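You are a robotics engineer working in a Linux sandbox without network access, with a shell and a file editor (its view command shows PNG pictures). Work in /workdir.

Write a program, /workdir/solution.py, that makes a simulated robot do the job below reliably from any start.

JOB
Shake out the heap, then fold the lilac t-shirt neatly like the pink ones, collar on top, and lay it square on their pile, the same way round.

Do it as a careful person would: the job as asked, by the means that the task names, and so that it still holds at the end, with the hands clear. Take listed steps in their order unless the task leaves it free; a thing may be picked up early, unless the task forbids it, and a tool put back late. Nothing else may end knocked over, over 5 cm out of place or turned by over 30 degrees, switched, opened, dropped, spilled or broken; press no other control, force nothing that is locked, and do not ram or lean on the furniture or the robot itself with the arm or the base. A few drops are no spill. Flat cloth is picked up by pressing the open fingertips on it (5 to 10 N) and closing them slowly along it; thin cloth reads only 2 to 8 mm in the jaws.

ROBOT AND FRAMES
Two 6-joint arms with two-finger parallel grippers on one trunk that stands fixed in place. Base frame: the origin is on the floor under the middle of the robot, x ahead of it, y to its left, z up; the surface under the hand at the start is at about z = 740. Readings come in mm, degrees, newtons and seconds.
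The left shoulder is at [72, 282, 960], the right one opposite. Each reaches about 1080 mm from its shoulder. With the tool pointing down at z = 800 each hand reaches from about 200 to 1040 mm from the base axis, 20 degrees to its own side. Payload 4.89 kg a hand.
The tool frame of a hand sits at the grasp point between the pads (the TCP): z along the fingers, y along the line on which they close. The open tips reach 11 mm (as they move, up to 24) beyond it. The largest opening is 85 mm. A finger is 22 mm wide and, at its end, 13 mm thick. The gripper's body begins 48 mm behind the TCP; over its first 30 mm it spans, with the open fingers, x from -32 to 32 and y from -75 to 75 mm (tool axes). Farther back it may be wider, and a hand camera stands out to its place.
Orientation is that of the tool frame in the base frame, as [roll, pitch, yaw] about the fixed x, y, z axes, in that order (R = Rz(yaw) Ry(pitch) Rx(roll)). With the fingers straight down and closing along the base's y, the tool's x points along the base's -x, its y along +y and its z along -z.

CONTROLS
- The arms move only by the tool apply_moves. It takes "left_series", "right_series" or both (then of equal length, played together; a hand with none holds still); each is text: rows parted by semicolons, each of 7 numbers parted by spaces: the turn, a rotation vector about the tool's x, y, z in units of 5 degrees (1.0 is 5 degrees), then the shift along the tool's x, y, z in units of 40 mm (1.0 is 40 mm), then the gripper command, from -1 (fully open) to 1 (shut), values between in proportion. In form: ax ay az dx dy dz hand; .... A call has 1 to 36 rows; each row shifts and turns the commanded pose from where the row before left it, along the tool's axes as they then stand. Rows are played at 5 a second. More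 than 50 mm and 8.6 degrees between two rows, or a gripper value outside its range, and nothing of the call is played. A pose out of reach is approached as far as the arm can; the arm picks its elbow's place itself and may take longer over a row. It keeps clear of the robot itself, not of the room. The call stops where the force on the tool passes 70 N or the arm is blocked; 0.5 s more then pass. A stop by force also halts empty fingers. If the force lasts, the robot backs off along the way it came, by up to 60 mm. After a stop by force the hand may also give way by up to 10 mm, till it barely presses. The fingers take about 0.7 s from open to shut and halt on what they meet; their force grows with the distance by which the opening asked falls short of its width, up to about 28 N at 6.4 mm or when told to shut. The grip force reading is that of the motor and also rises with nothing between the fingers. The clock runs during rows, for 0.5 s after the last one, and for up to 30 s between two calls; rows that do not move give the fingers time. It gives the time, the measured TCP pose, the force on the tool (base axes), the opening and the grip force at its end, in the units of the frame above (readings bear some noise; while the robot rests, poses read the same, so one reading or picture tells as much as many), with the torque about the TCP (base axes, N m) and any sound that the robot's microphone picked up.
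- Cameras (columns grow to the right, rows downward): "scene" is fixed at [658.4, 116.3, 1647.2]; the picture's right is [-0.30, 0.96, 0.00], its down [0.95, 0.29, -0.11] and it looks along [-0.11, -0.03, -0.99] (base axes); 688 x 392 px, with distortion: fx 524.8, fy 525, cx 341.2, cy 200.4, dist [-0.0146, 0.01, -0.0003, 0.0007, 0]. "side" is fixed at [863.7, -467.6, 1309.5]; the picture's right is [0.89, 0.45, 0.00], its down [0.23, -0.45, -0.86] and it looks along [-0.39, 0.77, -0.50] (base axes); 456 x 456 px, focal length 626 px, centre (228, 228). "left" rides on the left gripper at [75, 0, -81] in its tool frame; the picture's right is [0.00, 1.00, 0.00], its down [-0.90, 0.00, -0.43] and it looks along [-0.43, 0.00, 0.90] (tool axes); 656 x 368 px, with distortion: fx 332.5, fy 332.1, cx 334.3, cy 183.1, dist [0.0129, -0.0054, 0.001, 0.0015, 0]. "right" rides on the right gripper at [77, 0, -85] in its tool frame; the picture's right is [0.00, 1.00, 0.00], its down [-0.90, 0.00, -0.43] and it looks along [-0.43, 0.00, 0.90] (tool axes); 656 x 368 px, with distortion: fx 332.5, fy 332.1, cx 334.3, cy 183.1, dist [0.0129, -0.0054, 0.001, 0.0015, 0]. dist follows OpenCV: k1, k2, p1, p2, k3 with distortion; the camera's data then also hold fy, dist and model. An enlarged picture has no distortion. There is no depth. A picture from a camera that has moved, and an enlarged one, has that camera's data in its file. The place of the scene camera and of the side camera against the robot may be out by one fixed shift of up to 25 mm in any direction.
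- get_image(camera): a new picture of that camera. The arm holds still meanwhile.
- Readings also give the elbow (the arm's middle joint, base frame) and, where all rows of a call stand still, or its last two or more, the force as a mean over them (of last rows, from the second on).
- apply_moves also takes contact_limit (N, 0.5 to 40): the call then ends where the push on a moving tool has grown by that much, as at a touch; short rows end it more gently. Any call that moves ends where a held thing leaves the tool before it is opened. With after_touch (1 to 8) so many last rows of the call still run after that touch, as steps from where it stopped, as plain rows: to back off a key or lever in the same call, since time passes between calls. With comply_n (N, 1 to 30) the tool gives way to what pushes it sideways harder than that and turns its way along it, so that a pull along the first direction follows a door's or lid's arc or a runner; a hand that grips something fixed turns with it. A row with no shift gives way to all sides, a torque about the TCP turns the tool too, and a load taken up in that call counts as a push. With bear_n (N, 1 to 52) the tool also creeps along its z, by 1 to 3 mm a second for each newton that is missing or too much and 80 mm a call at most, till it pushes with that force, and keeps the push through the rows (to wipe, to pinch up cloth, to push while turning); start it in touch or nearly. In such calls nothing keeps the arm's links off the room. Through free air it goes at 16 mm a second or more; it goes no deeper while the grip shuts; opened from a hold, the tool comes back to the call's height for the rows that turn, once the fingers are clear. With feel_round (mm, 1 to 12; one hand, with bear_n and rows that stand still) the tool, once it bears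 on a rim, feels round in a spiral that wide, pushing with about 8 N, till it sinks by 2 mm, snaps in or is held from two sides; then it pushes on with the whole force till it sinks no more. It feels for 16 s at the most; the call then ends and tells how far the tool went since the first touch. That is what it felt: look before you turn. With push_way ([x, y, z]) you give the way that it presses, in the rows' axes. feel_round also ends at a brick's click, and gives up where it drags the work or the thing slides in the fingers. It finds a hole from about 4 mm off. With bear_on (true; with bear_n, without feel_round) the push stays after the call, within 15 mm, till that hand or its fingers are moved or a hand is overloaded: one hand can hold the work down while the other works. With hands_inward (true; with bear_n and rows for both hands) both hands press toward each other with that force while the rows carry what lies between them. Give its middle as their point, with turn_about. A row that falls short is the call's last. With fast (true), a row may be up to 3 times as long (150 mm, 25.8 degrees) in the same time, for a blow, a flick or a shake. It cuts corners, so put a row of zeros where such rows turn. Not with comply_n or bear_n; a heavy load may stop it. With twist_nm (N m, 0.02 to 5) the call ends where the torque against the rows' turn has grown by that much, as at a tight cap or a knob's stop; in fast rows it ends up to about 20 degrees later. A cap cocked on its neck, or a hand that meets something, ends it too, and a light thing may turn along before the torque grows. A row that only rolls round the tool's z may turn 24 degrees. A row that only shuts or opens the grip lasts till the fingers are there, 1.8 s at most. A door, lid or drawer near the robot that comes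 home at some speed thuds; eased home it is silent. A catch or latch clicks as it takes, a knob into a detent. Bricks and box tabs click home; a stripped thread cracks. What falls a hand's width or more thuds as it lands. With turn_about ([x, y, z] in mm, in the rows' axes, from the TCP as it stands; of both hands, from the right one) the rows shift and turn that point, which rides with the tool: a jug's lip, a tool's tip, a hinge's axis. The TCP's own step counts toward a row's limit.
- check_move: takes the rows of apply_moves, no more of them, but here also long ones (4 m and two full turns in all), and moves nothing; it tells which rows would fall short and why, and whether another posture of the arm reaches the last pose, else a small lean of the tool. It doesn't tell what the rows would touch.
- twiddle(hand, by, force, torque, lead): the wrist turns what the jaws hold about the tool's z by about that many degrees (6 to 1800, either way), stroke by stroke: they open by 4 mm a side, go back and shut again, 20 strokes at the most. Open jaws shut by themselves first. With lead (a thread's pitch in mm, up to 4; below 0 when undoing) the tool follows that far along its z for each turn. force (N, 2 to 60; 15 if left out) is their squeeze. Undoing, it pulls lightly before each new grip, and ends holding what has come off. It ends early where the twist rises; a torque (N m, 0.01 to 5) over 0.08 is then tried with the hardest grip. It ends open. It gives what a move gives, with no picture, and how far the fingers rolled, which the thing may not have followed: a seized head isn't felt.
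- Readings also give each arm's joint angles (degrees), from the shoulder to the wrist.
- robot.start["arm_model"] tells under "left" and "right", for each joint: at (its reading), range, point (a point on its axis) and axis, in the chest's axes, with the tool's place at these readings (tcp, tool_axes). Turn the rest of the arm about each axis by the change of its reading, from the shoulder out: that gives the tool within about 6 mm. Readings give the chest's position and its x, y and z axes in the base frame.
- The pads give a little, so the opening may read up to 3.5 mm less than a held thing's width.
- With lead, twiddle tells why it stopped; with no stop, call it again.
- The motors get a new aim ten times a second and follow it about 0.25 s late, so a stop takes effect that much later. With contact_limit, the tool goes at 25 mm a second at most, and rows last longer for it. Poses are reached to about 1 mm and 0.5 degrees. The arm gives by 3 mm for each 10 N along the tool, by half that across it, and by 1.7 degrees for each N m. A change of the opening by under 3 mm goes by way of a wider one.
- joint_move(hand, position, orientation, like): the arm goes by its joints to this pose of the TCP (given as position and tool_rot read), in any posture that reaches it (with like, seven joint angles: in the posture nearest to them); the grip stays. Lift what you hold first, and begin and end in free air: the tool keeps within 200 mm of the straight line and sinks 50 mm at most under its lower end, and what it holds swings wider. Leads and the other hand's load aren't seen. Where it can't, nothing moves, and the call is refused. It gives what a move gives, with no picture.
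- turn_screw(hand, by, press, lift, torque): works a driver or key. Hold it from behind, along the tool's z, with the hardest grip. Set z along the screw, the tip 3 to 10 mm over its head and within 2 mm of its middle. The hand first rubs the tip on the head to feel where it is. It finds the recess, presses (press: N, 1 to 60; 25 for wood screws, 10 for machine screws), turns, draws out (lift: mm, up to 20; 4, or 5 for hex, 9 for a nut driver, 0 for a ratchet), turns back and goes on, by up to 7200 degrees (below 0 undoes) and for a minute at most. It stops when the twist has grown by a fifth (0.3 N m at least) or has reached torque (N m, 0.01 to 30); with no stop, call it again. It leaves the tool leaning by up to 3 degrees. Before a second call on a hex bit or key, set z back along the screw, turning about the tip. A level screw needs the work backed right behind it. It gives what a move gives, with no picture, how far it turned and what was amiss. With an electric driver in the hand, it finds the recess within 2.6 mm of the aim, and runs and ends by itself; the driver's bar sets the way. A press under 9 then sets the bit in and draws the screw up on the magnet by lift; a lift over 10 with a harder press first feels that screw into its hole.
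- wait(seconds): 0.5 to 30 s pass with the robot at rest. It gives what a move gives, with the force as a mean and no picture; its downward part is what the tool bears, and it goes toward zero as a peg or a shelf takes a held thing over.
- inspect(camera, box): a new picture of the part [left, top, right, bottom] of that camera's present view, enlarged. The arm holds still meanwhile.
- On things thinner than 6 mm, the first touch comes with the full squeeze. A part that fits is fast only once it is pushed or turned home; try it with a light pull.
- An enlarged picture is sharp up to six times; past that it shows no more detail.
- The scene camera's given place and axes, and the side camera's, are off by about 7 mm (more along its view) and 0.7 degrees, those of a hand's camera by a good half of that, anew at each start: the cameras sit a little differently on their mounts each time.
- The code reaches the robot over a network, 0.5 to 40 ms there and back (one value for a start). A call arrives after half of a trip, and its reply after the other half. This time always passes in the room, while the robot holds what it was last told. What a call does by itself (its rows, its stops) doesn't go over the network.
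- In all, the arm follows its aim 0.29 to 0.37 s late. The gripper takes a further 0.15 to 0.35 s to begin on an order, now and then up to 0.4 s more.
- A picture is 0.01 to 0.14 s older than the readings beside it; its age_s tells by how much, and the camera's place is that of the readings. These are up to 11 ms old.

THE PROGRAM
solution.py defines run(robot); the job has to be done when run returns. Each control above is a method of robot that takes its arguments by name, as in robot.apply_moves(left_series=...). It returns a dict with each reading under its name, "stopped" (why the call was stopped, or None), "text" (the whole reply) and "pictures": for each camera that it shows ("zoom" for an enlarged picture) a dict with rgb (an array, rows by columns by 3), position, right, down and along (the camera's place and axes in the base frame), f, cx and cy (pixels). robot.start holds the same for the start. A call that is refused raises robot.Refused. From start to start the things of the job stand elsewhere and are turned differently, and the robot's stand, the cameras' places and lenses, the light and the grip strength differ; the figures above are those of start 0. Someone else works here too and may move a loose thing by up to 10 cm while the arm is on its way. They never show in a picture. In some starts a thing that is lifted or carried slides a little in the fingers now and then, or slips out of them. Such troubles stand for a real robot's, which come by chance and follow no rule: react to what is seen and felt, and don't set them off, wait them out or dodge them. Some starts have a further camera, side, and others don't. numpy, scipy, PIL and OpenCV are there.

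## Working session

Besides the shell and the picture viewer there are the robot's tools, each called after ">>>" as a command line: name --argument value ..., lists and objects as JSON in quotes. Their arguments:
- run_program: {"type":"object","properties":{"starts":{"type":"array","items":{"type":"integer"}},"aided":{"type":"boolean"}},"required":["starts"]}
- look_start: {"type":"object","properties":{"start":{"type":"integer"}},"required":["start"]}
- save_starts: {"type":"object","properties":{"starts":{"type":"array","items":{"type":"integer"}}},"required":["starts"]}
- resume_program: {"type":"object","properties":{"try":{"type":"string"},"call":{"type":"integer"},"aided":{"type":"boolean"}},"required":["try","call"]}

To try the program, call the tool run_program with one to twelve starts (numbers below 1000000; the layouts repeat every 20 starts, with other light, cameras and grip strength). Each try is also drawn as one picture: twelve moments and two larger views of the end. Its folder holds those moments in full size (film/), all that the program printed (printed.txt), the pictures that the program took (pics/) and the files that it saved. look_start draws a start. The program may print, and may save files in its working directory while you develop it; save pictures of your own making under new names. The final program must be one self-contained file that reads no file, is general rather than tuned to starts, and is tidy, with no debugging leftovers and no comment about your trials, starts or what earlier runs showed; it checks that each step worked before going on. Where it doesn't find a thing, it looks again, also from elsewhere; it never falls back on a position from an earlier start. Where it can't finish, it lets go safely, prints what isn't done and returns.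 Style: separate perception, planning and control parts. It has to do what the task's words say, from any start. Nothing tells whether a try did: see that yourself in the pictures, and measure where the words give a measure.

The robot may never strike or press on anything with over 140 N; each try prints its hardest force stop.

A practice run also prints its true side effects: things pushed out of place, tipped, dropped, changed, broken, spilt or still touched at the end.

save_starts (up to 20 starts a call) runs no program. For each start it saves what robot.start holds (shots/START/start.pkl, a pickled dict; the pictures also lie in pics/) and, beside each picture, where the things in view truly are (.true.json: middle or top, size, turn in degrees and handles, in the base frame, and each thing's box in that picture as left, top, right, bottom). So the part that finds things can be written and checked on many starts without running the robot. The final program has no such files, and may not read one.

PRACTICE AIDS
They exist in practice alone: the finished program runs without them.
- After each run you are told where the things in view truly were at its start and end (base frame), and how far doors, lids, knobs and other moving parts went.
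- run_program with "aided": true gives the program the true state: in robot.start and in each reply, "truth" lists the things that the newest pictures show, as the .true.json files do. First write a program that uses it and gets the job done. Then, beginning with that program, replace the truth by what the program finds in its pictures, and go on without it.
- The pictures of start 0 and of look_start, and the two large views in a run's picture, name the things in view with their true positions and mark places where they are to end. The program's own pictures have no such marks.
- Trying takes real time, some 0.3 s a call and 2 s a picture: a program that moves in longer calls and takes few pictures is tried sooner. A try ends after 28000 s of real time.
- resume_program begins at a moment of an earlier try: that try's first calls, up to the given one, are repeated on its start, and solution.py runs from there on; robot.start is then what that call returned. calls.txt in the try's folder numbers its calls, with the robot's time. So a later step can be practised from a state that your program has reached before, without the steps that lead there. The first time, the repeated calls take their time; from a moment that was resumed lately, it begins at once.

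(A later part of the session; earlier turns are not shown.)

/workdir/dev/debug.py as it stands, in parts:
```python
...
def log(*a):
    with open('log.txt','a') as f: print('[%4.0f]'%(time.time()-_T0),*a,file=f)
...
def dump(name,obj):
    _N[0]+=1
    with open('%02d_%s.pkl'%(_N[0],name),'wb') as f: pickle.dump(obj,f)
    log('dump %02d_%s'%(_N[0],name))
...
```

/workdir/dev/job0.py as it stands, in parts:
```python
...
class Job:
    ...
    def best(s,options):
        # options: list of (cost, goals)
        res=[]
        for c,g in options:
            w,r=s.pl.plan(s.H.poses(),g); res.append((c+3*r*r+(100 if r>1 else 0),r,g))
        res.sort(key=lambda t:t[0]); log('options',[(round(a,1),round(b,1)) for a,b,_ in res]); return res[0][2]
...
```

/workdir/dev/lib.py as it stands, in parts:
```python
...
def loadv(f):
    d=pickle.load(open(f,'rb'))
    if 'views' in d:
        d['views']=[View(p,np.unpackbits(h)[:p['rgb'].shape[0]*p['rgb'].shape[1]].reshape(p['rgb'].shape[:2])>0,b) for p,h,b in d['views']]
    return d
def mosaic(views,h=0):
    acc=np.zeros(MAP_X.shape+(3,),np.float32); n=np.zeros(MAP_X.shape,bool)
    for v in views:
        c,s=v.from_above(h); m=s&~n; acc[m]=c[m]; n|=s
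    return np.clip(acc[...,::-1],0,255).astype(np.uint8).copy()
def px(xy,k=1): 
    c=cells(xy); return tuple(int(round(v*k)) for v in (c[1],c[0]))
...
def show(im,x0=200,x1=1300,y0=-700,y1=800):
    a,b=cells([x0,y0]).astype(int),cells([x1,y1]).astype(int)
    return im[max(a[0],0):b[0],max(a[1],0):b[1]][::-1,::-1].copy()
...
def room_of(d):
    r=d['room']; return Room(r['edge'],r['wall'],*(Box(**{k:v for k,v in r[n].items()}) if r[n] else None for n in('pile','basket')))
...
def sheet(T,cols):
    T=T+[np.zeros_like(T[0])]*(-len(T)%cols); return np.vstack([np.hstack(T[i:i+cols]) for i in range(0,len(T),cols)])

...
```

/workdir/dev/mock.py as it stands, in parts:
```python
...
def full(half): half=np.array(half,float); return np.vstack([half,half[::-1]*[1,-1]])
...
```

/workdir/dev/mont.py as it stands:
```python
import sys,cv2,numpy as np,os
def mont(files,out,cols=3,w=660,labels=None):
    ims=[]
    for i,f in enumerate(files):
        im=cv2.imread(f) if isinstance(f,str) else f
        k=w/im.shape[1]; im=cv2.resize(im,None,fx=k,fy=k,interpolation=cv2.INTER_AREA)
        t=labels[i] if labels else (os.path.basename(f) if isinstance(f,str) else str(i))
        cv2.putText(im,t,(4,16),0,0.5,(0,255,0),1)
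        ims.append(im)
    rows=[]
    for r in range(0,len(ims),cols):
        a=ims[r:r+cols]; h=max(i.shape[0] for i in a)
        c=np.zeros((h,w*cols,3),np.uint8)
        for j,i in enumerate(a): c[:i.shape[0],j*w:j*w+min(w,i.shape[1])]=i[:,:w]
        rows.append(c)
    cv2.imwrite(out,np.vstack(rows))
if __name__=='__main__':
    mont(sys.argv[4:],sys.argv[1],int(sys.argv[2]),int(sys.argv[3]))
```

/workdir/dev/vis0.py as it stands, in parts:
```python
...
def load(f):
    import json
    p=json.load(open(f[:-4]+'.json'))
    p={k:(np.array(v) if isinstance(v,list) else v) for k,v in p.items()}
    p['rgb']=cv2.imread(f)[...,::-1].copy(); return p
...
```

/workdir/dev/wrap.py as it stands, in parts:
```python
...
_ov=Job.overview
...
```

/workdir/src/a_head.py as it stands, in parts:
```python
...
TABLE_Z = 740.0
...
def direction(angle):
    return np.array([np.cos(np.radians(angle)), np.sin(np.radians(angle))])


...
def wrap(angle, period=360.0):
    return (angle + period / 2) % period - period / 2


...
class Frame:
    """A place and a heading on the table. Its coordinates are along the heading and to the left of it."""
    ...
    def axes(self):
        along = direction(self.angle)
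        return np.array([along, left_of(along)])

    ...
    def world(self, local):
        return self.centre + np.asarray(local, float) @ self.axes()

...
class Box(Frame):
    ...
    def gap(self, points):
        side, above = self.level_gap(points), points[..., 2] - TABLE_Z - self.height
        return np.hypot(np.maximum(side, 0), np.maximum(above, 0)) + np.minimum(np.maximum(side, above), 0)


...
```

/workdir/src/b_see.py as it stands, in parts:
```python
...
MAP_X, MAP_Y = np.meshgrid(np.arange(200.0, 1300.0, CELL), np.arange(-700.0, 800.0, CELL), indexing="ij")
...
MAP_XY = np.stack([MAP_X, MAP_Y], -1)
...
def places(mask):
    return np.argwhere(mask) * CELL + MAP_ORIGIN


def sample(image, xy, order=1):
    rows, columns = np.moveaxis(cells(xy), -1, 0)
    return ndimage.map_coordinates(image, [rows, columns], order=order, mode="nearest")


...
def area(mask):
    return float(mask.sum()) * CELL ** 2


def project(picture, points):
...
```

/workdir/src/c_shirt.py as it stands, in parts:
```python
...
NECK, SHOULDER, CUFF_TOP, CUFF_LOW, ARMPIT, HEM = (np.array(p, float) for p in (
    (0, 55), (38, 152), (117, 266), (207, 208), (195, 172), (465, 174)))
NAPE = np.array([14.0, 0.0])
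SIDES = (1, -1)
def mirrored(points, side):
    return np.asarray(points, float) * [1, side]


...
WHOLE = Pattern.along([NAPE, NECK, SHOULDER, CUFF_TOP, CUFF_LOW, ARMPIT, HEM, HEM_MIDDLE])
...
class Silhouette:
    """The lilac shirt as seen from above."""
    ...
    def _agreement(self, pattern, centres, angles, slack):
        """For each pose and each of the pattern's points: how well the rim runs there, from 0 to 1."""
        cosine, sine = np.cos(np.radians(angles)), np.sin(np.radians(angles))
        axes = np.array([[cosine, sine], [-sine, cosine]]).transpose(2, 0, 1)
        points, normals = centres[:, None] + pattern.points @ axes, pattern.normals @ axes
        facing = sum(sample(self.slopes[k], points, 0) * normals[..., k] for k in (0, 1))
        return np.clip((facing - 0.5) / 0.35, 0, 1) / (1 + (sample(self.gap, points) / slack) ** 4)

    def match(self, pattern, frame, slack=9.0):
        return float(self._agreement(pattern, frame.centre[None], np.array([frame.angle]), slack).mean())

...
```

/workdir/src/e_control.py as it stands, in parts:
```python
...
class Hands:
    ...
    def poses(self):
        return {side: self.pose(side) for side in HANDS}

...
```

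View /workdir/tmp/z.png

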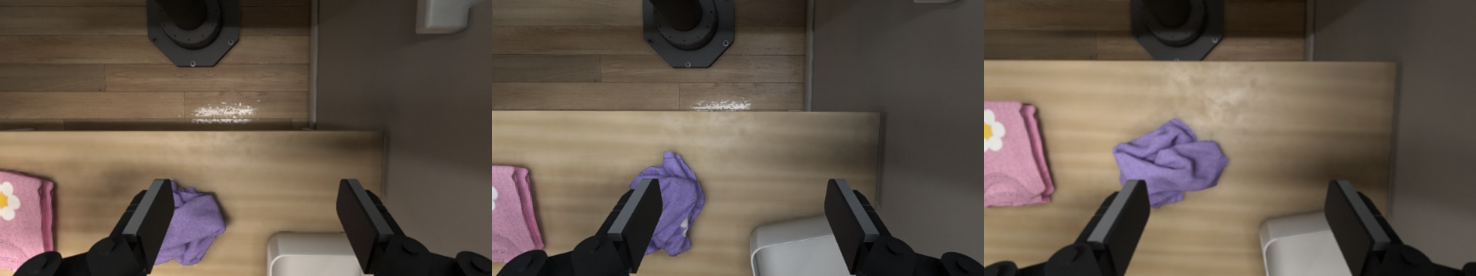

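View /workdir/tmp/seq.png

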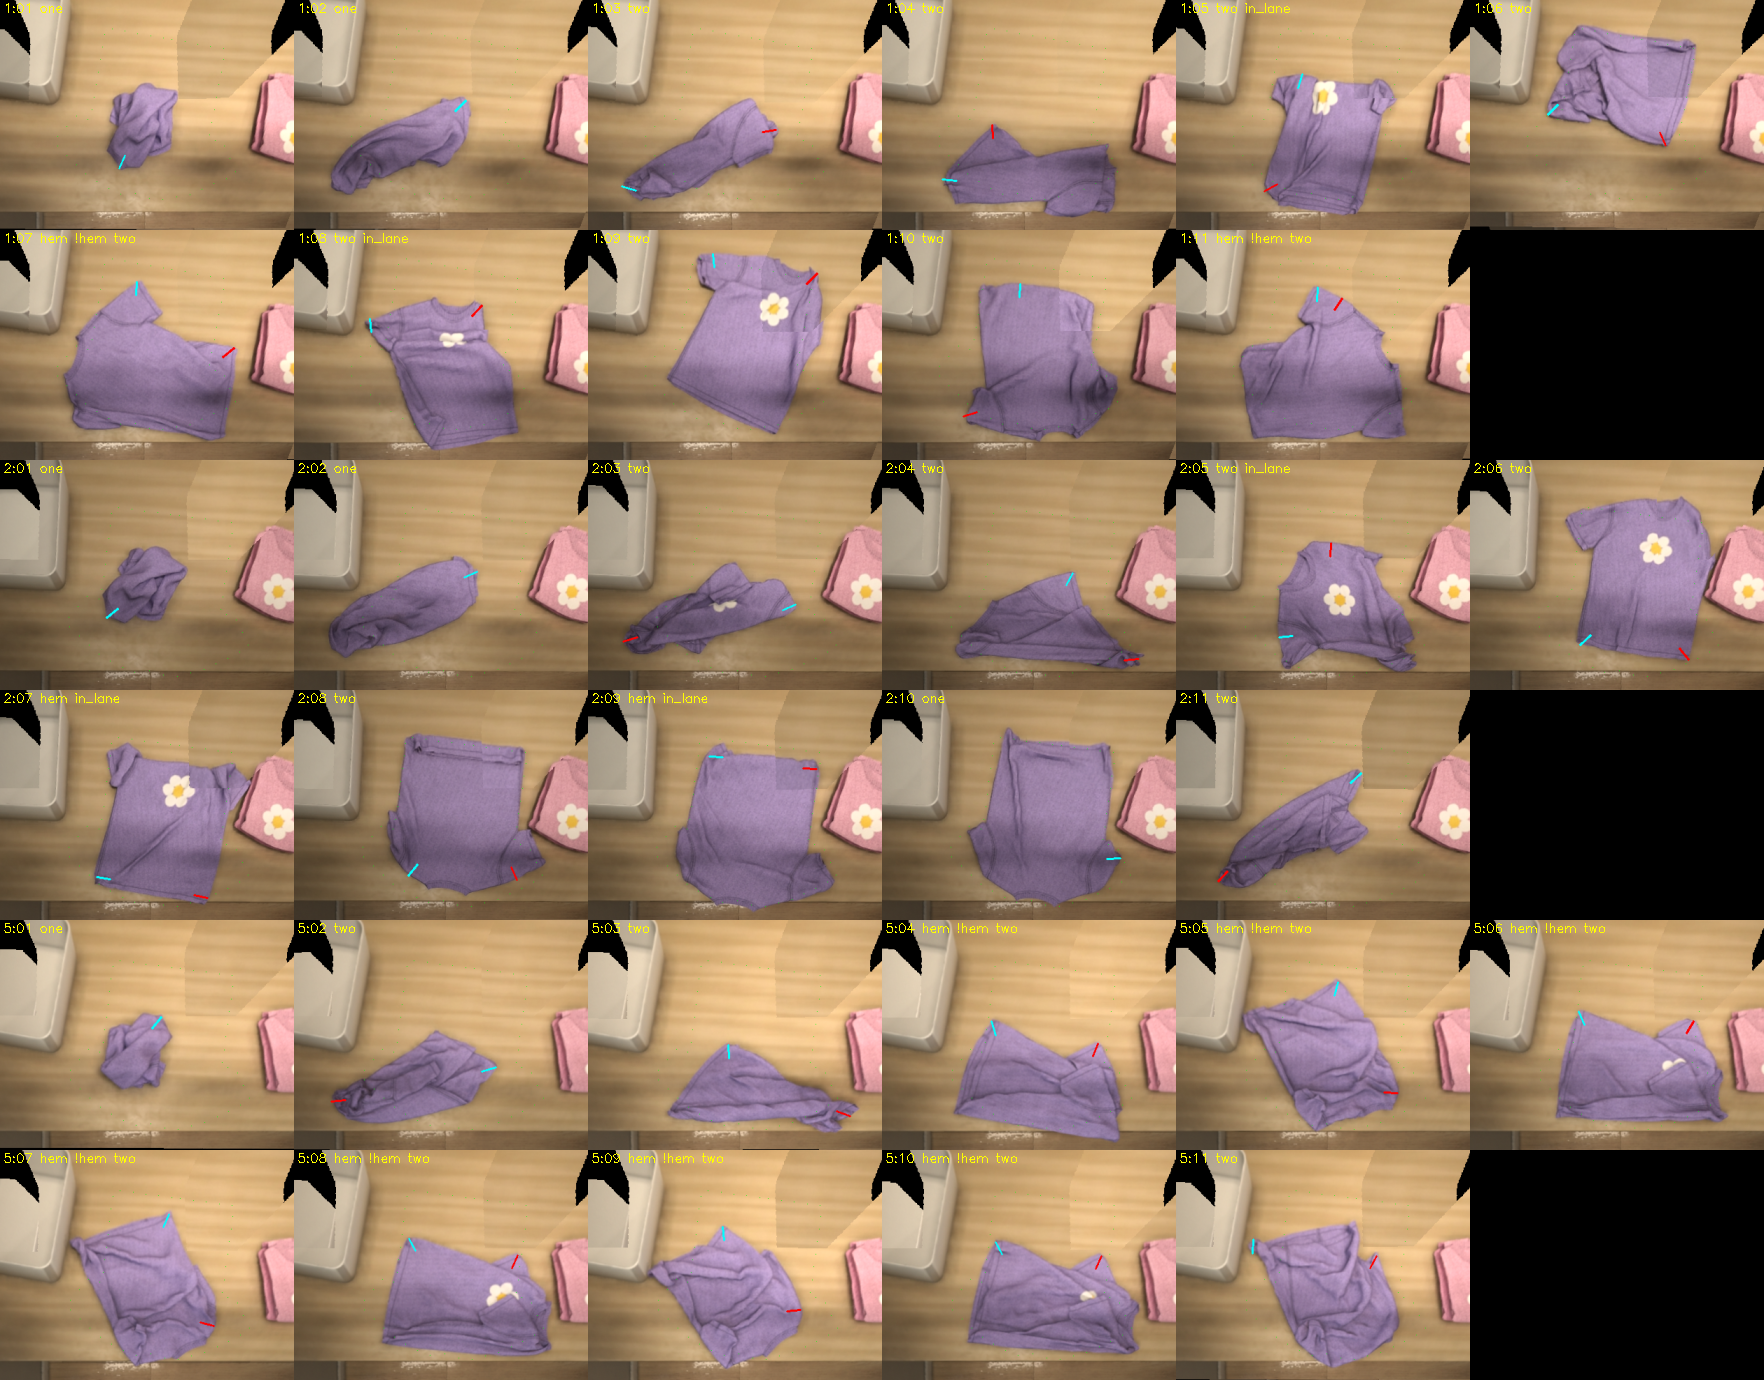

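```bash
cd /workdir && find runs pics -name '*zoom*' | head; ls runs/010_start3/pics | head -20; cat runs/010_start3/printed.txt | tail -20; python3 - <<'E'
exec(open('/workdir/dev/lib.py').read())
d=loadv('runs/010_start1/10_ov.pkl'); e=loadv('runs/010_start1/07_ov.pkl')
T=[cv2.resize(v.picture['rgb'][60:368,130:530,::-1],None,fx=2.2,fy=2.2,interpolation=cv2.INTER_CUBIC) for v in (d['views'][0],e['views'][1])]
cv2.imwrite('tmp/z.png',np.hstack(T))
E
```

```text
runs/002_start0/pics/005_zoom.png
runs/002_start0/pics/005_zoom.json
runs/007_start7/04_zoom.pkl
runs/007_start7/01_zoom.pkl
runs/007_start7/03_zoom.pkl
runs/007_start7/pics/050_zoom.json
runs/007_start7/pics/075_zoom.png
runs/007_start7/pics/066_zoom.json
runs/007_start7/pics/070_zoom.json
runs/007_start7/pics/070_zoom.png
000_left.json
000_left.png
000_right.json
000_right.png
000_scene.json
000_scene.png
000_side.json
000_side.png
003_left.json
003_left.png
004_right.json
004_right.png
008_left.json
008_left.png
009_right.json
009_right.png
012_left.json
012_left.png
013_right.json
013_right.png
done t=192
```

View /workdir/tmp/z.png

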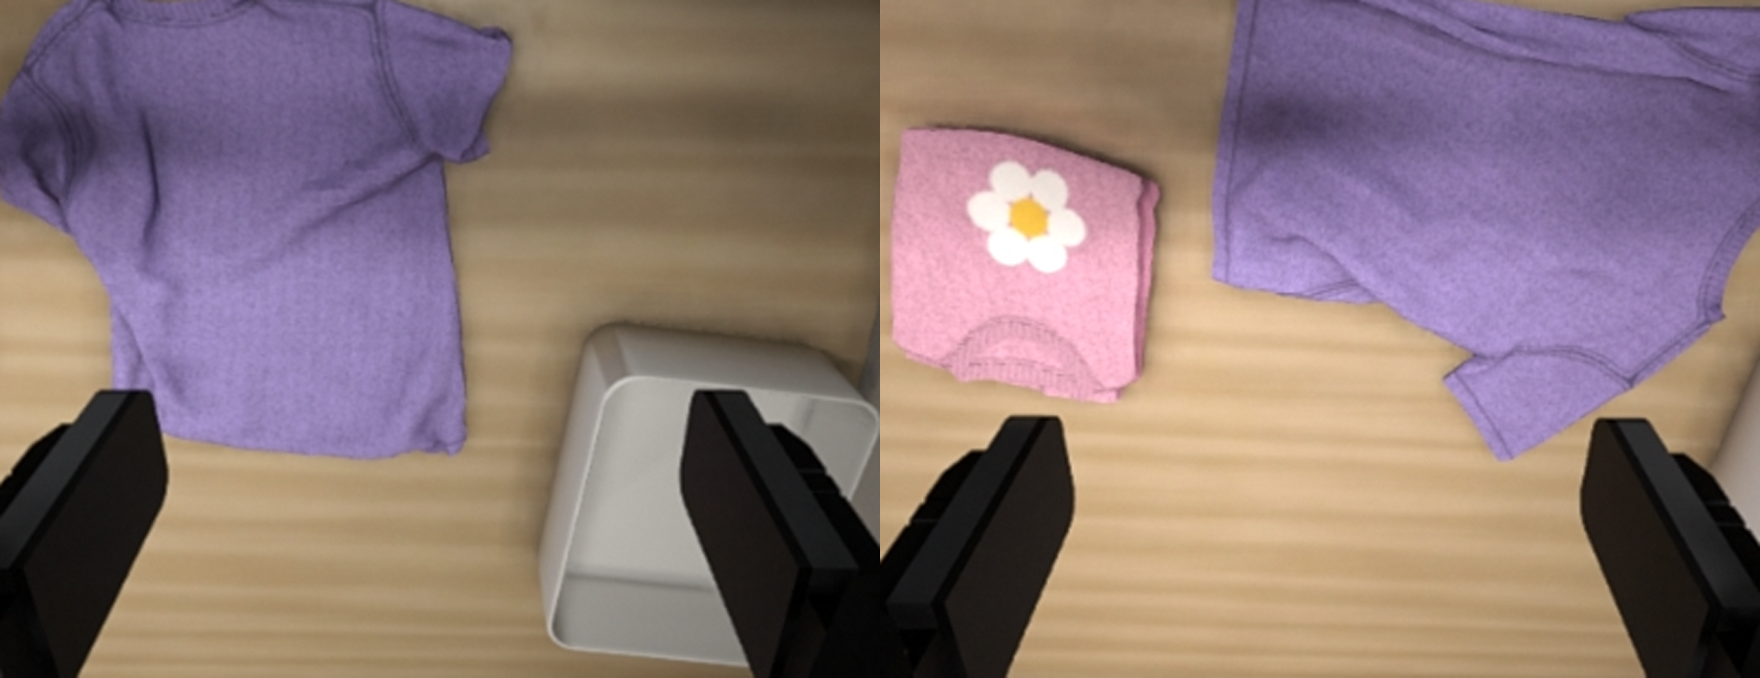

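```bash
cd /workdir && ls runs/007_start7/pics/*zoom*.png; cat runs/007_start7/pics/075_zoom.json; grep -n inspect runs/007_start7/calls.txt | head; grep -n "inspect" dev/*.py | head; python3 - <<'E'
import cv2,glob,numpy as np
fs=sorted(glob.glob('/workdir/runs/007_start7/pics/*zoom*.png'))
ims=[cv2.imread(f) for f in fs]; print([i.shape for i in ims])
cv2.imwrite('/workdir/tmp/z.png',np.hstack(ims[-2:]))
E
```

```text
runs/007_start7/pics/045_zoom.png
runs/007_start7/pics/046_zoom.png
runs/007_start7/pics/047_zoom.png
runs/007_start7/pics/048_zoom.png
runs/007_start7/pics/049_zoom.png
runs/007_start7/pics/050_zoom.png
runs/007_start7/pics/066_zoom.png
runs/007_start7/pics/067_zoom.png
runs/007_start7/pics/068_zoom.png
runs/007_start7/pics/069_zoom.png
runs/007_start7/pics/070_zoom.png
runs/007_start7/pics/071_zoom.png
runs/007_start7/pics/072_zoom.png
runs/007_start7/pics/073_zoom.png
runs/007_start7/pics/074_zoom.png
runs/007_start7/pics/075_zoom.png
runs/007_start7/pics/076_zoom.png
runs/007_start7/pics/077_zoom.png
{"position": [448.0, 236.5, 1340.3], "right": [0.0034, 0.9859, 0.1678], "down": [0.9161, -0.0703, 0.3946], "along": [0.4008, 0.1524, -0.9034], "f": 1002.1, "cx": 22.4, "cy": 552.5, "age_s": 0.026}36:36 60.5 s inspect
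37:37 60.5 s inspect
38:38 60.6 s inspect
39:39 60.6 s inspect
40:40 60.7 s inspect
41:41 60.7 s inspect
54:54 81.4 s inspect
55:55 81.4 s inspect
56:56 81.5 s inspect
57:57 81.5 s inspect
dev/e1.py:7:    t=time.time(); z=robot.inspect(camera='right',box=[200,60,460,260]); print(time.time()-t,{k:(v if k!='rgb' else v.shape) for k,v in z['pictures']['zoom'].items()})
[(373, 656, 3), (373, 656, 3), (373, 656, 3), (373, 656, 3), (373, 656, 3), (373, 656, 3), (373, 656, 3), (373, 656, 3), (373, 656, 3), (373, 656, 3), (373, 656, 3), (373, 656, 3), (373, 656, 3), (373, 656, 3), (373, 656, 3), (373, 656, 3), (373, 656, 3), (373, 656, 3)]
```

View /workdir/tmp/z.png

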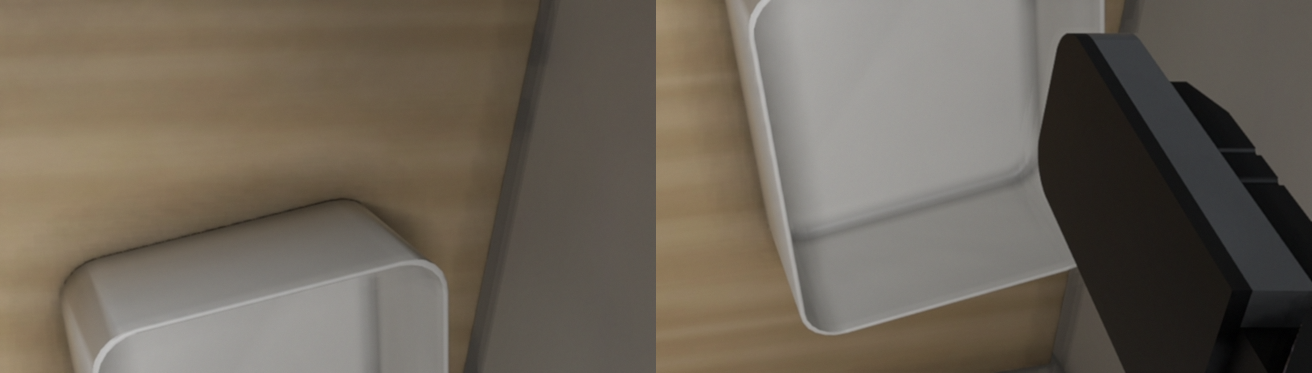

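```bash
cd /workdir && python3 - <<'E'
import cv2,glob,numpy as np
fs=sorted(glob.glob('/workdir/runs/007_start7/pics/*zoom*.png'))
ims=[cv2.imread(f) for f in fs]
def lil(i): i=i.astype(int); return ((i[...,0]-i[...,1])>25).mean()
o=sorted(range(len(ims)),key=lambda k:-lil(ims[k]))[:6]; print([(fs[k][-12:],round(lil(ims[k]),2)) for k in o])
cv2.imwrite('/workdir/tmp/z.png',np.vstack([np.hstack([ims[k] for k in o[:3]]),np.hstack([ims[k] for k in o[3:]])]))
E
```

```text
[('073_zoom.png', np.float64(0.45)), ('070_zoom.png', np.float64(0.35)), ('046_zoom.png', np.float64(0.19)), ('069_zoom.png', np.float64(0.16)), ('072_zoom.png', np.float64(0.15)), ('049_zoom.png', np.float64(0.15))]
```

View /workdir/tmp/z.png

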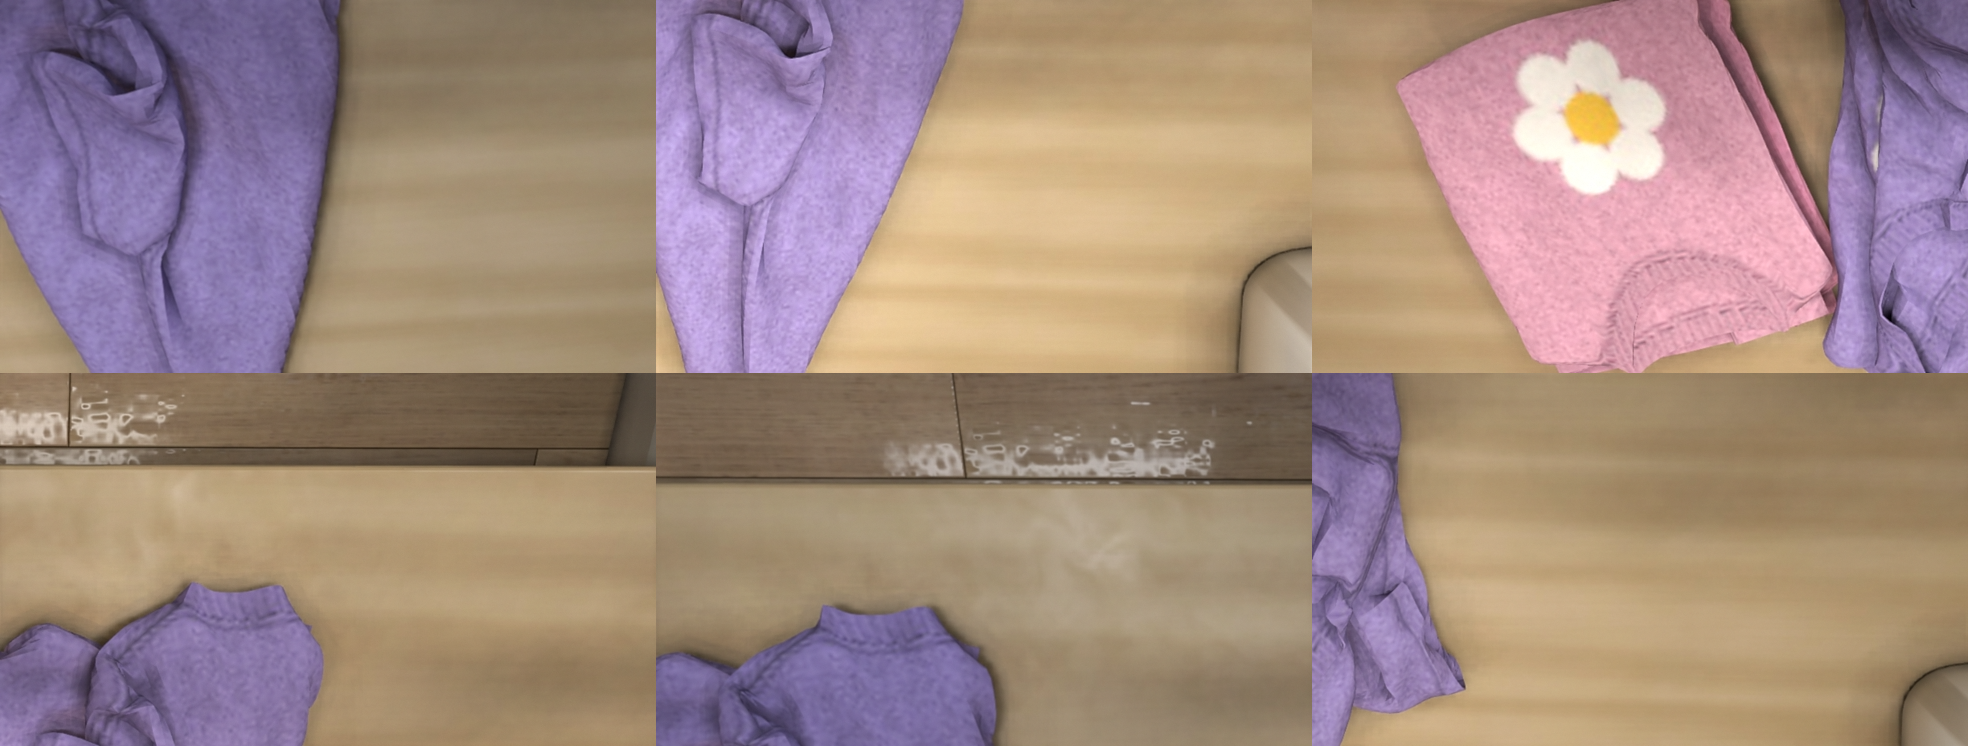

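```bash
cd /workdir && sed -n '/dump 04_ov/,$p' runs/010_start3/log.txt | cut -c1-200 | head -90
```

```text
[ 686] dump 04_ov
[ 686] >> hang_by_two
[ 689] #66 t=78.0 (+4.0, 2s) 11 rows {'fast': True} | L [659, 2, 820] f[0, 0, 1] o40.1 g0 | R [409, 383, 828] f[-1, 1, 0] o40.6 g0
[ 689] PINCH {'left': ([660, 1, 740], 44, [0, 0], 40), 'right': ([417, 391, 743], 23, [15, 6], 40)}
[ 695] #68 t=79.2 (+1.2, 5s) 2 rows  | L [661, 1, 768] f[0, 0, 0] o40.1 g0 | R [413, 391, 768] f[0, 0, 1] o40.6 g0
[ 729] #69 t=82.4 (+3.2, 34s) 10 rows {'bear_n': 6.0} | L [650, 13, 766] f[-1, 1, 6] o3.1 g29 | R [419, 377, 768] f[0, 1, 7] o6.0 g7
[ 772] #71 t=85.6 (+3.2, 41s) 12 rows {'fast': True} | L [675, 324, 1206] f[1, -1, 0] o2.8 g29 | R [626, -106, 1205] f[0, 0, 0] o5.0 g5
[ 774] snap 72
[ 802] #73 t=87.9 (+2.3, 28s) 9 rows {'contact_limit': 2.5} | L [678, 355, 1207] f[0, -2, -1] o2.8 g28 | R [622, -138, 1205] f[0, 2, -1] o5.0 g5 stopped in row 7 (left hand): the force on the tool cha
[ 825] #74 t=90.1 (+2.2, 23s) 8 rows {'fast': True} | L [676, 358, 1200] f[0, -3, 0] o2.8 g29 | R [623, -140, 1203] f[0, 3, 0] o5.0 g5
[ 862] #76 t=93.7 (+3.6, 36s) 14 rows {'fast': True} | L [433, 384, 780] f[1, -3, 2] o2.8 g28 | R [369, -104, 782] f[0, 2, 0] o5.0 g6
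[ 864] snap 77
[ 876] #78 t=95.1 (+1.4, 12s) 1 rows  | L [433, 384, 780] f[1, 0, 0] o44.5 g0 | R [368, -104, 782] f[0, 0, 0] o45.4 g0
[ 887] #80 t=97.6 (+2.5, 10s) 8 rows {'fast': True} | L [429, 261, 1257] f[1, -1, -1] o85.1 g0 | R [425, -9, 1252] f[-1, 0, 0] o85.4 g0
[ 889] area 146772 flower 0 cut False
[ 889] dump 05_ov
[ 889] >> hang_by_hem
[ 890] #84 t=100.1 (+2.5, 1s) 5 rows {'fast': True} | L [722, 255, 828] f[1, 0, 0] o39.4 g0 | R [697, -37, 822] f[1, 0, 0] o39.8 g0
[ 890] PINCH {'left': ([711, 256, 744], -19, [-23, 8], 40), 'right': ([697, -39, 740], -4, [0, 0], 40)}
[ 896] #86 t=101.3 (+1.2, 5s) 2 rows  | L [721, 252, 767] f[-1, 1, 2] o40.0 g1 | R [699, -40, 768] f[0, 0, 0] o39.8 g0
[ 919] #87 t=104.1 (+2.8, 23s) 10 rows {'bear_n': 6.0} | L [715, 236, 768] f[-1, -1, 8] o4.2 g7 | R [701, -24, 766] f[0, 1, 6] o3.6 g28
[ 949] #89 t=106.9 (+2.8, 29s) 6 rows {'fast': True} | L [546, 263, 1307] f[-1, 0, 0] o3.8 g5 | R [485, 14, 1309] f[0, 0, 0] o3.6 g29
[ 951] snap 90
[ 965] #91 t=108.6 (+1.7, 14s) 6 rows {'contact_limit': 2.0} | L [548, 283, 1306] f[-1, -2, -1] o4.0 g6 | R [480, -4, 1306] f[1, 2, -1] o3.6 g29 stopped in row 5 (left hand): the force on the tool cha
[ 965] >> lay_in_lane
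[ 985] #92 t=110.8 (+2.2, 20s) 8 rows {'fast': True} | L [547, 282, 1306] f[-1, -1, -1] o4.0 g6 | R [480, -4, 1304] f[0, 2, 0] o3.6 g29
[1026] #94 t=115.4 (+4.6, 40s) 19 rows {'fast': True} | L [857, 216, 776] f[0, -3, 0] o4.0 g6 | R [792, -77, 773] f[2, 3, 0] o3.6 g29
[1028] snap 95
[1038] #96 t=117.7 (+2.3, 10s) 1 rows  | L [858, 216, 776] f[0, 0, 0] o45.4 g0 | R [792, -77, 774] f[0, 0, 0] o45.0 g0
[1040] #98 t=120.7 (+3.0, 2s) 7 rows {'fast': True} | L [428, 259, 1251] f[-1, 0, 0] o85.0 g0 | R [430, -7, 1256] f[-1, 0, 0] o84.6 g0
[1042] area 156200 flower 0 cut False
[1042] dump 06_ov
[1042] >> fold_side
[1044] #102 t=124.1 (+3.4, 1s) 7 rows {'fast': True} | L [863, 210, 826] f[0, 0, 0] o34.0 g0 | R [557, 320, 827] f[0, 0, 0] o40.1 g0
[1044] PINCH {'left': ([868, 208, 741], -14, [8, -2], 34), 'right': ([565, 318, 744], -4, [24, -2], 40)}
[1048] #104 t=125.2 (+1.1, 4s) 2 rows  | L [864, 209, 766] f[1, 0, 4] o34.0 g0 | R [554, 318, 770] f[0, 0, 1] o40.1 g0
[1077] #105 t=128.4 (+3.2, 29s) 10 rows {'bear_n': 6.0} | L [861, 195, 767] f[0, -2, 6] o3.7 g12 | R [555, 303, 769] f[-1, -1, 6] o4.5 g28
[1111] #107 t=131.5 (+3.1, 33s) 8 rows  | L [840, 131, 771] f[0, 0, 2] o3.7 g11 | R [519, 182, 772] f[0, 0, 1] o4.5 g29
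[1112] snap 108
[1125] #109 t=132.9 (+1.4, 12s) 1 rows  | L [839, 131, 772] f[1, 0, 5] o46.4 g0 | R [520, 181, 773] f[0, -1, 4] o45.9 g0
[1134] #111 t=134.0 (+1.1, 8s) 2 rows  | L [825, 89, 771] f[0, 0, 2] o46.8 g0 | R [504, 139, 772] f[0, 0, 2] o45.9 g0
[1148] #113 t=137.0 (+3.0, 13s) 7 rows {'fast': True} | L [435, 263, 1256] f[0, 0, 1] o85.3 g0 | R [430, -8, 1253] f[0, 0, 0] o85.4 g0
[1150] area 103444 flower 0 cut False
[1150] dump 07_ov
[1150] >> fold_side
[1152] #117 t=139.6 (+2.6, 1s) 7 rows {'fast': True} | L [468, -28, 823] f[0, 0, 0] o40.4 g0 | R [724, -67, 825] f[-1, 0, 1] o33.8 g0
[1152] PINCH {'left': ([472, -28, 740], -12, [0, 0], 40), 'right': ([720, -67, 740], -12, [0, 0], 34)}
[1164] #119 t=141.5 (+1.9, 12s) 2 rows  | L [473, -29, 766] f[-1, 1, 5] o41.0 g0 | R [717, -68, 766] f[0, 0, 0] o33.8 g0
[1204] #120 t=144.8 (+3.3, 40s) 10 rows {'bear_n': 6.0} | L [477, -13, 768] f[1, 0, 5] o4.3 g28 | R [720, -54, 766] f[2, 0, 5] o5.6 g3
[1249] #122 t=147.7 (+2.9, 44s) 7 rows  | L [476, 1, 777] f[0, -1, 0] o4.3 g29 | R [716, -86, 776] f[0, 0, 0] o3.3 g29
[1252] snap 123
[1267] #124 t=149.2 (+1.5, 15s) 1 rows  | L [476, 1, 778] f[0, 0, 0] o45.0 g0 | R [716, -86, 776] f[1, 0, 0] o45.7 g0
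[1278] #126 t=150.2 (+1.0, 11s) 2 rows  | L [458, 43, 777] f[1, 0, 1] o45.0 g0 | R [713, -131, 776] f[0, -1, 1] o45.7 g0
[1299] #128 t=153.0 (+2.8, 20s) 6 rows {'fast': True} | L [432, 254, 1256] f[0, 0, 0] o85.1 g0 | R [424, -12, 1253] f[0, 0, 0] o85.2 g0
[1301] area 99324 flower 0 cut False
[1301] dump 08_ov
[1301] >> fold_in_half
[1304] #132 t=156.2 (+3.2, 2s) 6 rows {'fast': True} | L [833, 100, 828] f[0, 0, 0] o46.0 g0 | R [782, -41, 828] f[0, 0, 0] o46.3 g0
[1304] PINCH {'left': ([833, 89, 745], -92, [0, -8], 46), 'right': ([781, -34, 748], 68, [9, 22], 46)}
[1316] #134 t=158.1 (+1.9, 12s) 2 rows  | L [832, 92, 773] f[-1, 0, 0] o46.0 g0 | R [776, -42, 774] f[0, 0, 0] o46.3 g0
[1370] #135 t=162.1 (+4.0, 54s) 10 rows {'bear_n': 8.0} | L [815, 92, 769] f[-2, 0, 10] o7.1 g15 | R [762, -31, 768] f[1, 0, 10] o3.5 g28
[1420] #137 t=165.8 (+3.7, 48s) 15 rows  | L [441, 179, 786] f[0, -2, 2] o6.6 g14 | R [431, 22, 784] f[0, 2, 0] o3.5 g29
[1421] snap 138
[1443] #139 t=167.9 (+2.1, 21s) 1 rows  | L [440, 180, 786] f[0, -1, 0] o44.8 g0 | R [431, 21, 783] f[0, 0, 0] o44.7 g0
[1454] #141 t=169.1 (+1.2, 11s) 2 rows  | L [400, 188, 786] f[-1, 0, 0] o44.8 g0 | R [387, 29, 783] f[0, 0, -1] o44.7 g0
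[1465] #143 t=172.2 (+3.1, 10s) 8 rows {'fast': True} | L [432, 259, 1255] f[0, 0, 0] o84.8 g0 | R [430, -9, 1255] f[-1, 0, 0] o85.0 g0
[1467] area 52080 flower 0 cut False
[1467] dump 09_ov
[1467] >> place
[1469] #147 t=174.6 (+2.4, 1s) 7 rows {'fast': True} | L [368, 370, 1202] f[0, 0, 0] o84.8 g0 | R [584, 85, 836] f[-1, 0, 0] o59.7 g0
[1469] PINCH {'right': ([580, 83, 754], 80, [-12, 2], 60)}
[1473] #149 t=175.7 (+1.1, 3s) 2 rows  | R [586, 81, 779] f[0, 0, 0] o59.7 g0
[1508] #150 t=178.9 (+3.2, 35s) 10 rows {'bear_n': 10.0} | R [561, 86, 767] f[-1, 0, 8] o6.2 g20
[1556] #152 t=183.2 (+4.3, 47s) 14 rows {'fast': True} | R [692, -231, 1050] f[0, -1, -1] o6.1 g19
[1558] snap 153
[1620] #155 t=186.7 (+3.5, 60s) 10 rows  | R [467, -253, 825] f[1, 0, 0] o6.1 g20
[1622] snap 156
[1634] #157 t=188.0 (+1.3, 12s) 1 rows  | R [467, -253, 825] f[0, -1, 0] o45.1 g0
[1646] #159 t=189.2 (+1.2, 12s) 3 rows  | R [411, -257, 848] f[1, 0, 0] o45.1 g0
[1656] #161 t=191.8 (+2.6, 9s) 9 rows {'fast': True} | L [429, 261, 1253] f[0, 0, 0] o84.8 g0 | R [429, -9, 1253] f[0, 0, 1] o85.1 g0
[1659] area 45452 flower 1004 cut False
[1659] dump 10_ov
[1659] DONE
```

```bash
cd /workdir && cat > tmp/t8.py <<'E'
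exec(open('dev/lib.py').read())
import time
def stitch(view,shape):
    try: sh=Silhouette([view])
    except Trouble: return np.zeros((0,2)),np.zeros(0)
    rim=ndimage.gaussian_filter1d(sh.rim,5,axis=0,mode='wrap')
    t=np.roll(rim,-4,0)-np.roll(rim,4,0); n=np.c_[-t[:,1],t[:,0]]; n/=np.linalg.norm(n,axis=1,keepdims=True)
    if sample(sh.gap,rim+5*n).mean()>0: n=-n
    off=np.arange(0,30.); P=rim[:,None]+off[None,:,None]*n[:,None]
    u,v=project(view.picture,np.dstack([P,np.full(P.shape[:2],TABLE_Z+6)]))
    g=np.log(cv2.remap(view.picture['rgb'].astype(np.float32).mean(-1),u.astype(np.float32),v.astype(np.float32),cv2.INTER_CUBIC)+4)
    g=ndimage.gaussian_filter1d(g,5,axis=0,mode='wrap'); g=ndimage.gaussian_filter1d(g,0.7,axis=1)
    k=4; dip=np.minimum(g[:,:-2*k],g[:,2*k:])-g[:,k:-k]
    r=dip[:,9-k:19-k].max(1); ok=np.abs(sample(shape.gap,rim))<12
    return rim[ok],r[ok]
if __name__=='__main__':
  D={}
  for f in sorted(glob.glob('runs/01[0]_start*/*_ov.pkl')+glob.glob('runs/009_start*/*_ov.pkl')):
    d=loadv(f)
    if not d.get('views'): continue
    try: shape=Silhouette(d['views'])
    except Trouble: continue
    m=re.match(r'runs/(\d+)_start(\d+)/(\d+)',f); key='%s:%s:%d'%(m[1][1:],m[2],int(m[3]))
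    lay=d.get('lay'); 
    print(key,int(shape.area/1000),lay['kind'] if lay else None,end=' | ')
E
python3 tmp/t8.py
```

```text
09:0:1 29 None | 09:0:2 65 None | 09:0:3 62 None | 09:0:4 71 None | 09:0:5 53 None | 09:0:6 120 None | 09:0:7 159 None | 09:0:8 94 None | 09:0:9 133 None | 09:1:1 33 None | 09:1:2 50 None | 09:1:3 55 None | 09:1:4 103 None | 09:1:5 143 None | 09:1:6 62 None | 09:1:7 110 None | 09:1:8 124 None | 09:1:9 123 None | 09:10:1 31 None | 09:10:2 56 None | 09:10:3 56 None | 09:10:4 73 None | 09:10:5 58 None | 09:10:6 71 None | 09:10:7 61 None | 09:10:8 90 None | 09:10:9 89 None | 09:13:1 30 None | 09:13:2 60 None | 09:13:3 58 None | 09:13:4 85 None | 09:13:5 69 None | 09:13:6 68 None | 09:13:7 62 None | 09:13:8 69 None | 09:13:9 53 None | 09:14:1 30 None | 09:14:2 52 None | 09:14:3 56 None | 09:14:4 85 None | 09:14:5 72 None | 09:14:6 121 None | 09:14:7 150 None | 09:14:8 101 None | 09:14:9 133 None | 09:17:1 28 None | 09:17:2 52 None | 09:17:3 53 None | 09:17:4 109 None | 09:17:5 108 None | 09:17:6 108 None | 09:17:7 109 None | 09:17:8 109 None | 09:17:9 109 None | 09:7:1 30 None | 09:7:2 58 None | 09:7:3 66 None | 09:7:4 120 None | 09:7:5 122 None | 09:7:6 157 None | 09:7:7 107 None | 09:7:8 126 None | 09:7:9 130 None | 09:9:1 28 None | 09:9:2 54 None | 09:9:3 72 None | 09:9:4 74 None | 09:9:5 63 None | 09:9:6 89 None | 09:9:7 89 None | 09:9:8 87 None | 09:9:9 87 None | 10:1:1 32 heap | 10:1:2 53 one | 10:1:3 55 one | 10:1:4 78 two | 10:1:5 99 two | 10:1:6 99 hem | 10:1:7 140 two | 10:1:8 117 two | 10:1:9 148 hem | 10:1:10 139 two | 10:1:11 140 two | 10:11:1 30 heap | 10:11:2 48 one | 10:11:3 51 one | 10:11:4 55 two | 10:11:5 156 hem | 10:11:6 61 one | 10:11:7 114 two | 10:11:8 138 two | 10:11:9 162 hem | 10:11:10 106 fold | 10:11:11 90 fold | 10:11:12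 49 fold | 10:11:13 48 pile | 10:14:1 30 heap | 10:14:2 59 one | 10:14:3 64 one | 10:14:4 117 two | 10:14:5 110 two | 10:14:6 144 hem | 10:14:7 154 two | 10:14:8 153 hem | 10:14:9 106 fold | 10:14:10 91 fold | 10:14:11 53 fold | 10:14:12 50 pile | 10:17:1 29 heap | 10:17:2 66 one | 10:17:3 74 one | 10:17:4 83 two | 10:17:5 164 hem | 10:17:6 114 two | 10:17:7 152 hem | 10:17:8 156 two | 10:17:9 156 hem | 10:17:10 99 fold | 10:2:1 32 heap | 10:2:2 64 one | 10:2:3 62 one | 10:2:4 76 two | 10:2:5 97 two | 10:2:6 144 hem | 10:2:7 131 two | 10:2:8 148 hem | 10:2:9 150 two | 10:2:10 151 hem | 10:2:11 61 one | 10:3:1 31 heap | 10:3:2 74 one | 10:3:3 64 one | 10:3:4 109 two | 10:3:5 146 two | 10:3:6 156 hem | 10:3:7 103 fold | 10:3:8 100 fold | 10:3:9 54 fold | 10:3:10 51 pile | 10:4:1 31 heap | 10:4:2 60 one | 10:4:3 56 one | 10:4:4 90 two | 10:4:5 121 two | 10:4:6 138 hem | 10:4:7 123 two | 10:4:8 165 hem | 10:4:9 111 fold | 10:4:10 78 fold | 10:5:1 29 heap | 10:5:2 67 one | 10:5:3 66 two | 10:5:4 104 two | 10:5:5 107 two | 10:5:6 115 two | 10:5:7 110 two | 10:5:8 120 two | 10:5:9 98 two | 10:5:10 112 two | 10:5:11 106 two | 10:7:1 31 heap | 10:7:2 61 one | 10:7:3 82 one | 10:7:4 128 two | 10:7:5 64 one | 10:7:6 103 two | 10:7:7 67 one | 10:7:8 122 two | 10:7:9 122 two | 10:7:10 167 hem | 10:7:11 106 fold | 10:7:12 93 fold | 10:7:13 53 fold | 10:7:14 47 pile | 10:9:1 30 heap | 10:9:2 62 one | 10:9:3 64 one | 10:9:4 64 one | 10:9:5 91 two | 10:9:6 42 heap | 10:9:7 51 one | 10:9:8 59 one | 10:9:9 116 two | 10:9:10 167 hem | 10:9:11 109 fold | 
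```

```bash
cd /workdir && cat > tmp/cache.py <<'E'
exec(open('tmp/t8.py').read().split("if __name__")[0])
from scipy.spatial import cKDTree
D=pickle.load(open('tmp/cache.pkl','rb')) if os.path.exists('tmp/cache.pkl') else {}
for f in sorted(sum((glob.glob(f'runs/{b}_start*/*_ov.pkl') for b in sys.argv[1:]),[])):
    m=re.match(r'runs/(\d+)_start(\d+)/(\d+)',f); key='%s:%s:%d'%(m[1][1:],m[2],int(m[3]))
    if key in D: continue
    d=loadv(f)
    if not d.get('views'): continue
    try: shape=Silhouette(d['views'])
    except Trouble: continue
    st=np.zeros(len(shape.rim))
    for v in d['views']:
        rim,r=stitch(v,shape)
        if len(rim):
            dist,i=cKDTree(rim).query(shape.rim); st=np.maximum(st,np.where(dist<12,r[i],0))
    room=room_of(d); im=mosaic(d['views'],6)
    D[key]=dict(shape=shape.__dict__|dict(stitch=st),im=cv2.imencode('.jpg',im)[1],room=d['room'],lay=d.get('lay'),lane=d['lane'])
    for k in('slopes',): D[key]['shape'][k]=[a.astype(np.float16) for a in D[key]['shape'][k]]
    D[key]['shape']['gap']=D[key]['shape']['gap'].astype(np.float16)
pickle.dump(D,open('tmp/cache.pkl','wb')); print(len(D))
E
python3 tmp/cache.py 009 010; ls -la tmp/cache.pkl; free -m
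cat > tmp/t9.py <<'E'
exec(open('dev/lib.py').read())
import time
D=pickle.load(open('tmp/cache.pkl','rb'))
def getshape(k):
    s=Silhouette.__new__(Silhouette); s.__dict__.update(D[k]['shape']); s.gap=s.gap.astype(np.float32); s.slopes=[a.astype(np.float32) for a in s.slopes]; return s
from scipy.spatial import cKDTree
HALF=[NAPE,NECK,SHOULDER,CUFF_TOP,CUFF_LOW,ARMPIT,HEM]
POLY=np.vstack([HALF,mirrored(HALF[:0:-1],-1)])
G=np.zeros((400,400),np.uint8); cv2.fillPoly(G,[np.round((POLY+[700,800])/4).astype(np.int32)[:,::-1]],1)
OUT=cv2.distanceTransform(1-G,cv2.DIST_L2,5)*4
STITCHED=np.array([(p[0]>460) or (abs(p[1])>205 and n[0]>0.3 and n[1]*p[1]>0 and p[0]>117) or (p[0]<16 and abs(p[1])<55) for p,n in zip(WHOLE.points,WHOLE.normals)])
def whole_scores(shape,poses,slack,parts=False):
    c,a=poses[:,:2],poses[:,2]
    agree=shape._agreement(WHOLE,c,a,slack)
    co,si=np.cos(np.radians(a)),np.sin(np.radians(a)); axes=np.array([[co,si],[-si,co]]).transpose(2,0,1)
    pts=c[:,None]+WHOLE.points@axes
    st=sample(shape.stitchmap,pts,0)
    w=1+np.where(STITCHED,1.0,-0.7)*st
    rim=shape.rim[::8]; loc=(rim-c[:,None])@axes.transpose(0,2,1)
    idx=np.clip(np.round((loc+[700,800])/4).astype(int),0,399); out=OUT[idx[...,0],idx[...,1]]
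    stray=np.clip((out-15)/50,0,1.5).sum(1)*8*2.3/12/len(WHOLE.points)
    fl=0
    if area(shape.flower)>1200:
        f=places(shape.flower).mean(0); fl=np.clip((np.linalg.norm(c+[170,0]@axes-f,axis=1)-45)/60,0,1)*0.15-0.05
    s=(agree*w).mean(1)-1.0*stray-fl
    return (s,agree,stray,fl) if parts else s
def fit_whole(shape):
    _,near=cv2.distanceTransformWithLabels(np.ones((2,2),np.uint8),cv2.DIST_L2,3)
    i=cKDTree(shape.rim).query(MAP_XY[::2,::2].reshape(-1,2),distance_upper_bound=40)[1]
    v=np.r_[np.clip((shape.stitch-0.025)/0.025,0,1),0][i].reshape(MAP_X[::2,::2].shape); shape.stitchmap=np.kron(v,np.ones((2,2)))
    tips=shape.tips()[0]; trials=[]
    for lm in (HEM,CUFF_TOP,NECK):
        for side in SIDES:
            for a in np.arange(0,360,6.):
                off=Frame(np.zeros(2),a).world(mirrored(lm,side))
                trials+=[[*(t-off),a] for t in tips]
    trials=np.array(trials); sc=whole_scores(shape,trials,20); steps=np.array(list(itertools.product((-1,0,1),repeat=3)),float)
    res=[]; 
    for pose in trials[np.argsort(-sc)[:40]]:
        if sum(abs(wrap(pose[2]-r[1][2]))<25 for r in res)>=3: continue
        for size,slack in ((12,18),(8,15),(5,13),(3,12),(2,12)):
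            mid=pose[:2]+230*direction(pose[2]); nb=np.r_[mid,pose[2]]+steps*[size,size,size/3]; nb[:,:2]-=230*direction(nb[:,2]).T
            s=whole_scores(shape,nb,slack); pose=nb[s.argmax()]
        res.append((s.max(),pose))
    res.sort(key=lambda r:-r[0]); best=res[0]; second=max([r[0] for r in res if abs(wrap(r[1][2]-best[1][2]))>40],default=0)
    return Frame(best[1][:2],best[1][2]),best[0],second
def tile(k,draw,size=(300,250),text=''):
    d=D[k]; im=cv2.imdecode(d['im'],1); draw(im); r=d['room']
    t=show(im,r['edge']-50,r['edge']+570,r['wall']-870,r['wall']-130); t=cv2.resize(t,size,interpolation=cv2.INTER_AREA)
    cv2.putText(t,k+' '+text,(3,12),0,0.42,(0,255,255),1); return t
if __name__=='__main__':
    keys=[k for k,d in D.items() if d['shape']['area']>84000 and not (d['lay'] and d['lay']['kind'] in('fold','pile')) and k not in('09:17:5','09:17:6','09:17:7','09:17:8','09:17:9','09:9:7','09:9:8','09:9:9')]
    print(len(keys)); T=[]; t0=time.time()
    for k in keys[int(sys.argv[1]):int(sys.argv[2])]:
        s=getshape(k); fr,a,b=fit_whole(s)
        def draw(im):
            cv2.polylines(im,[np.array([px(p) for p in fr.world(POLY)])],True,(0,255,0),1,cv2.LINE_AA)
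            for p in s.rim[s.stitch>0.04][::3]: cv2.circle(im,px(p),1,(0,0,255),-1)
        T.append(tile(k,draw,text='%.2f %.2f'%(a,b)))
    print(time.time()-t0); cv2.imwrite('tmp/z.png',sheet(T,6))
E
python3 tmp/t9.py 0 36
```

```text
185
-rw-r--r-- 1 agent agent 624113815 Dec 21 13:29 tmp/cache.pkl
               total        used        free      shared  buff/cache   available
Mem:            3987         485        2572          13        1160        3502
Swap:              0           0           0
76
29.39774203300476
```

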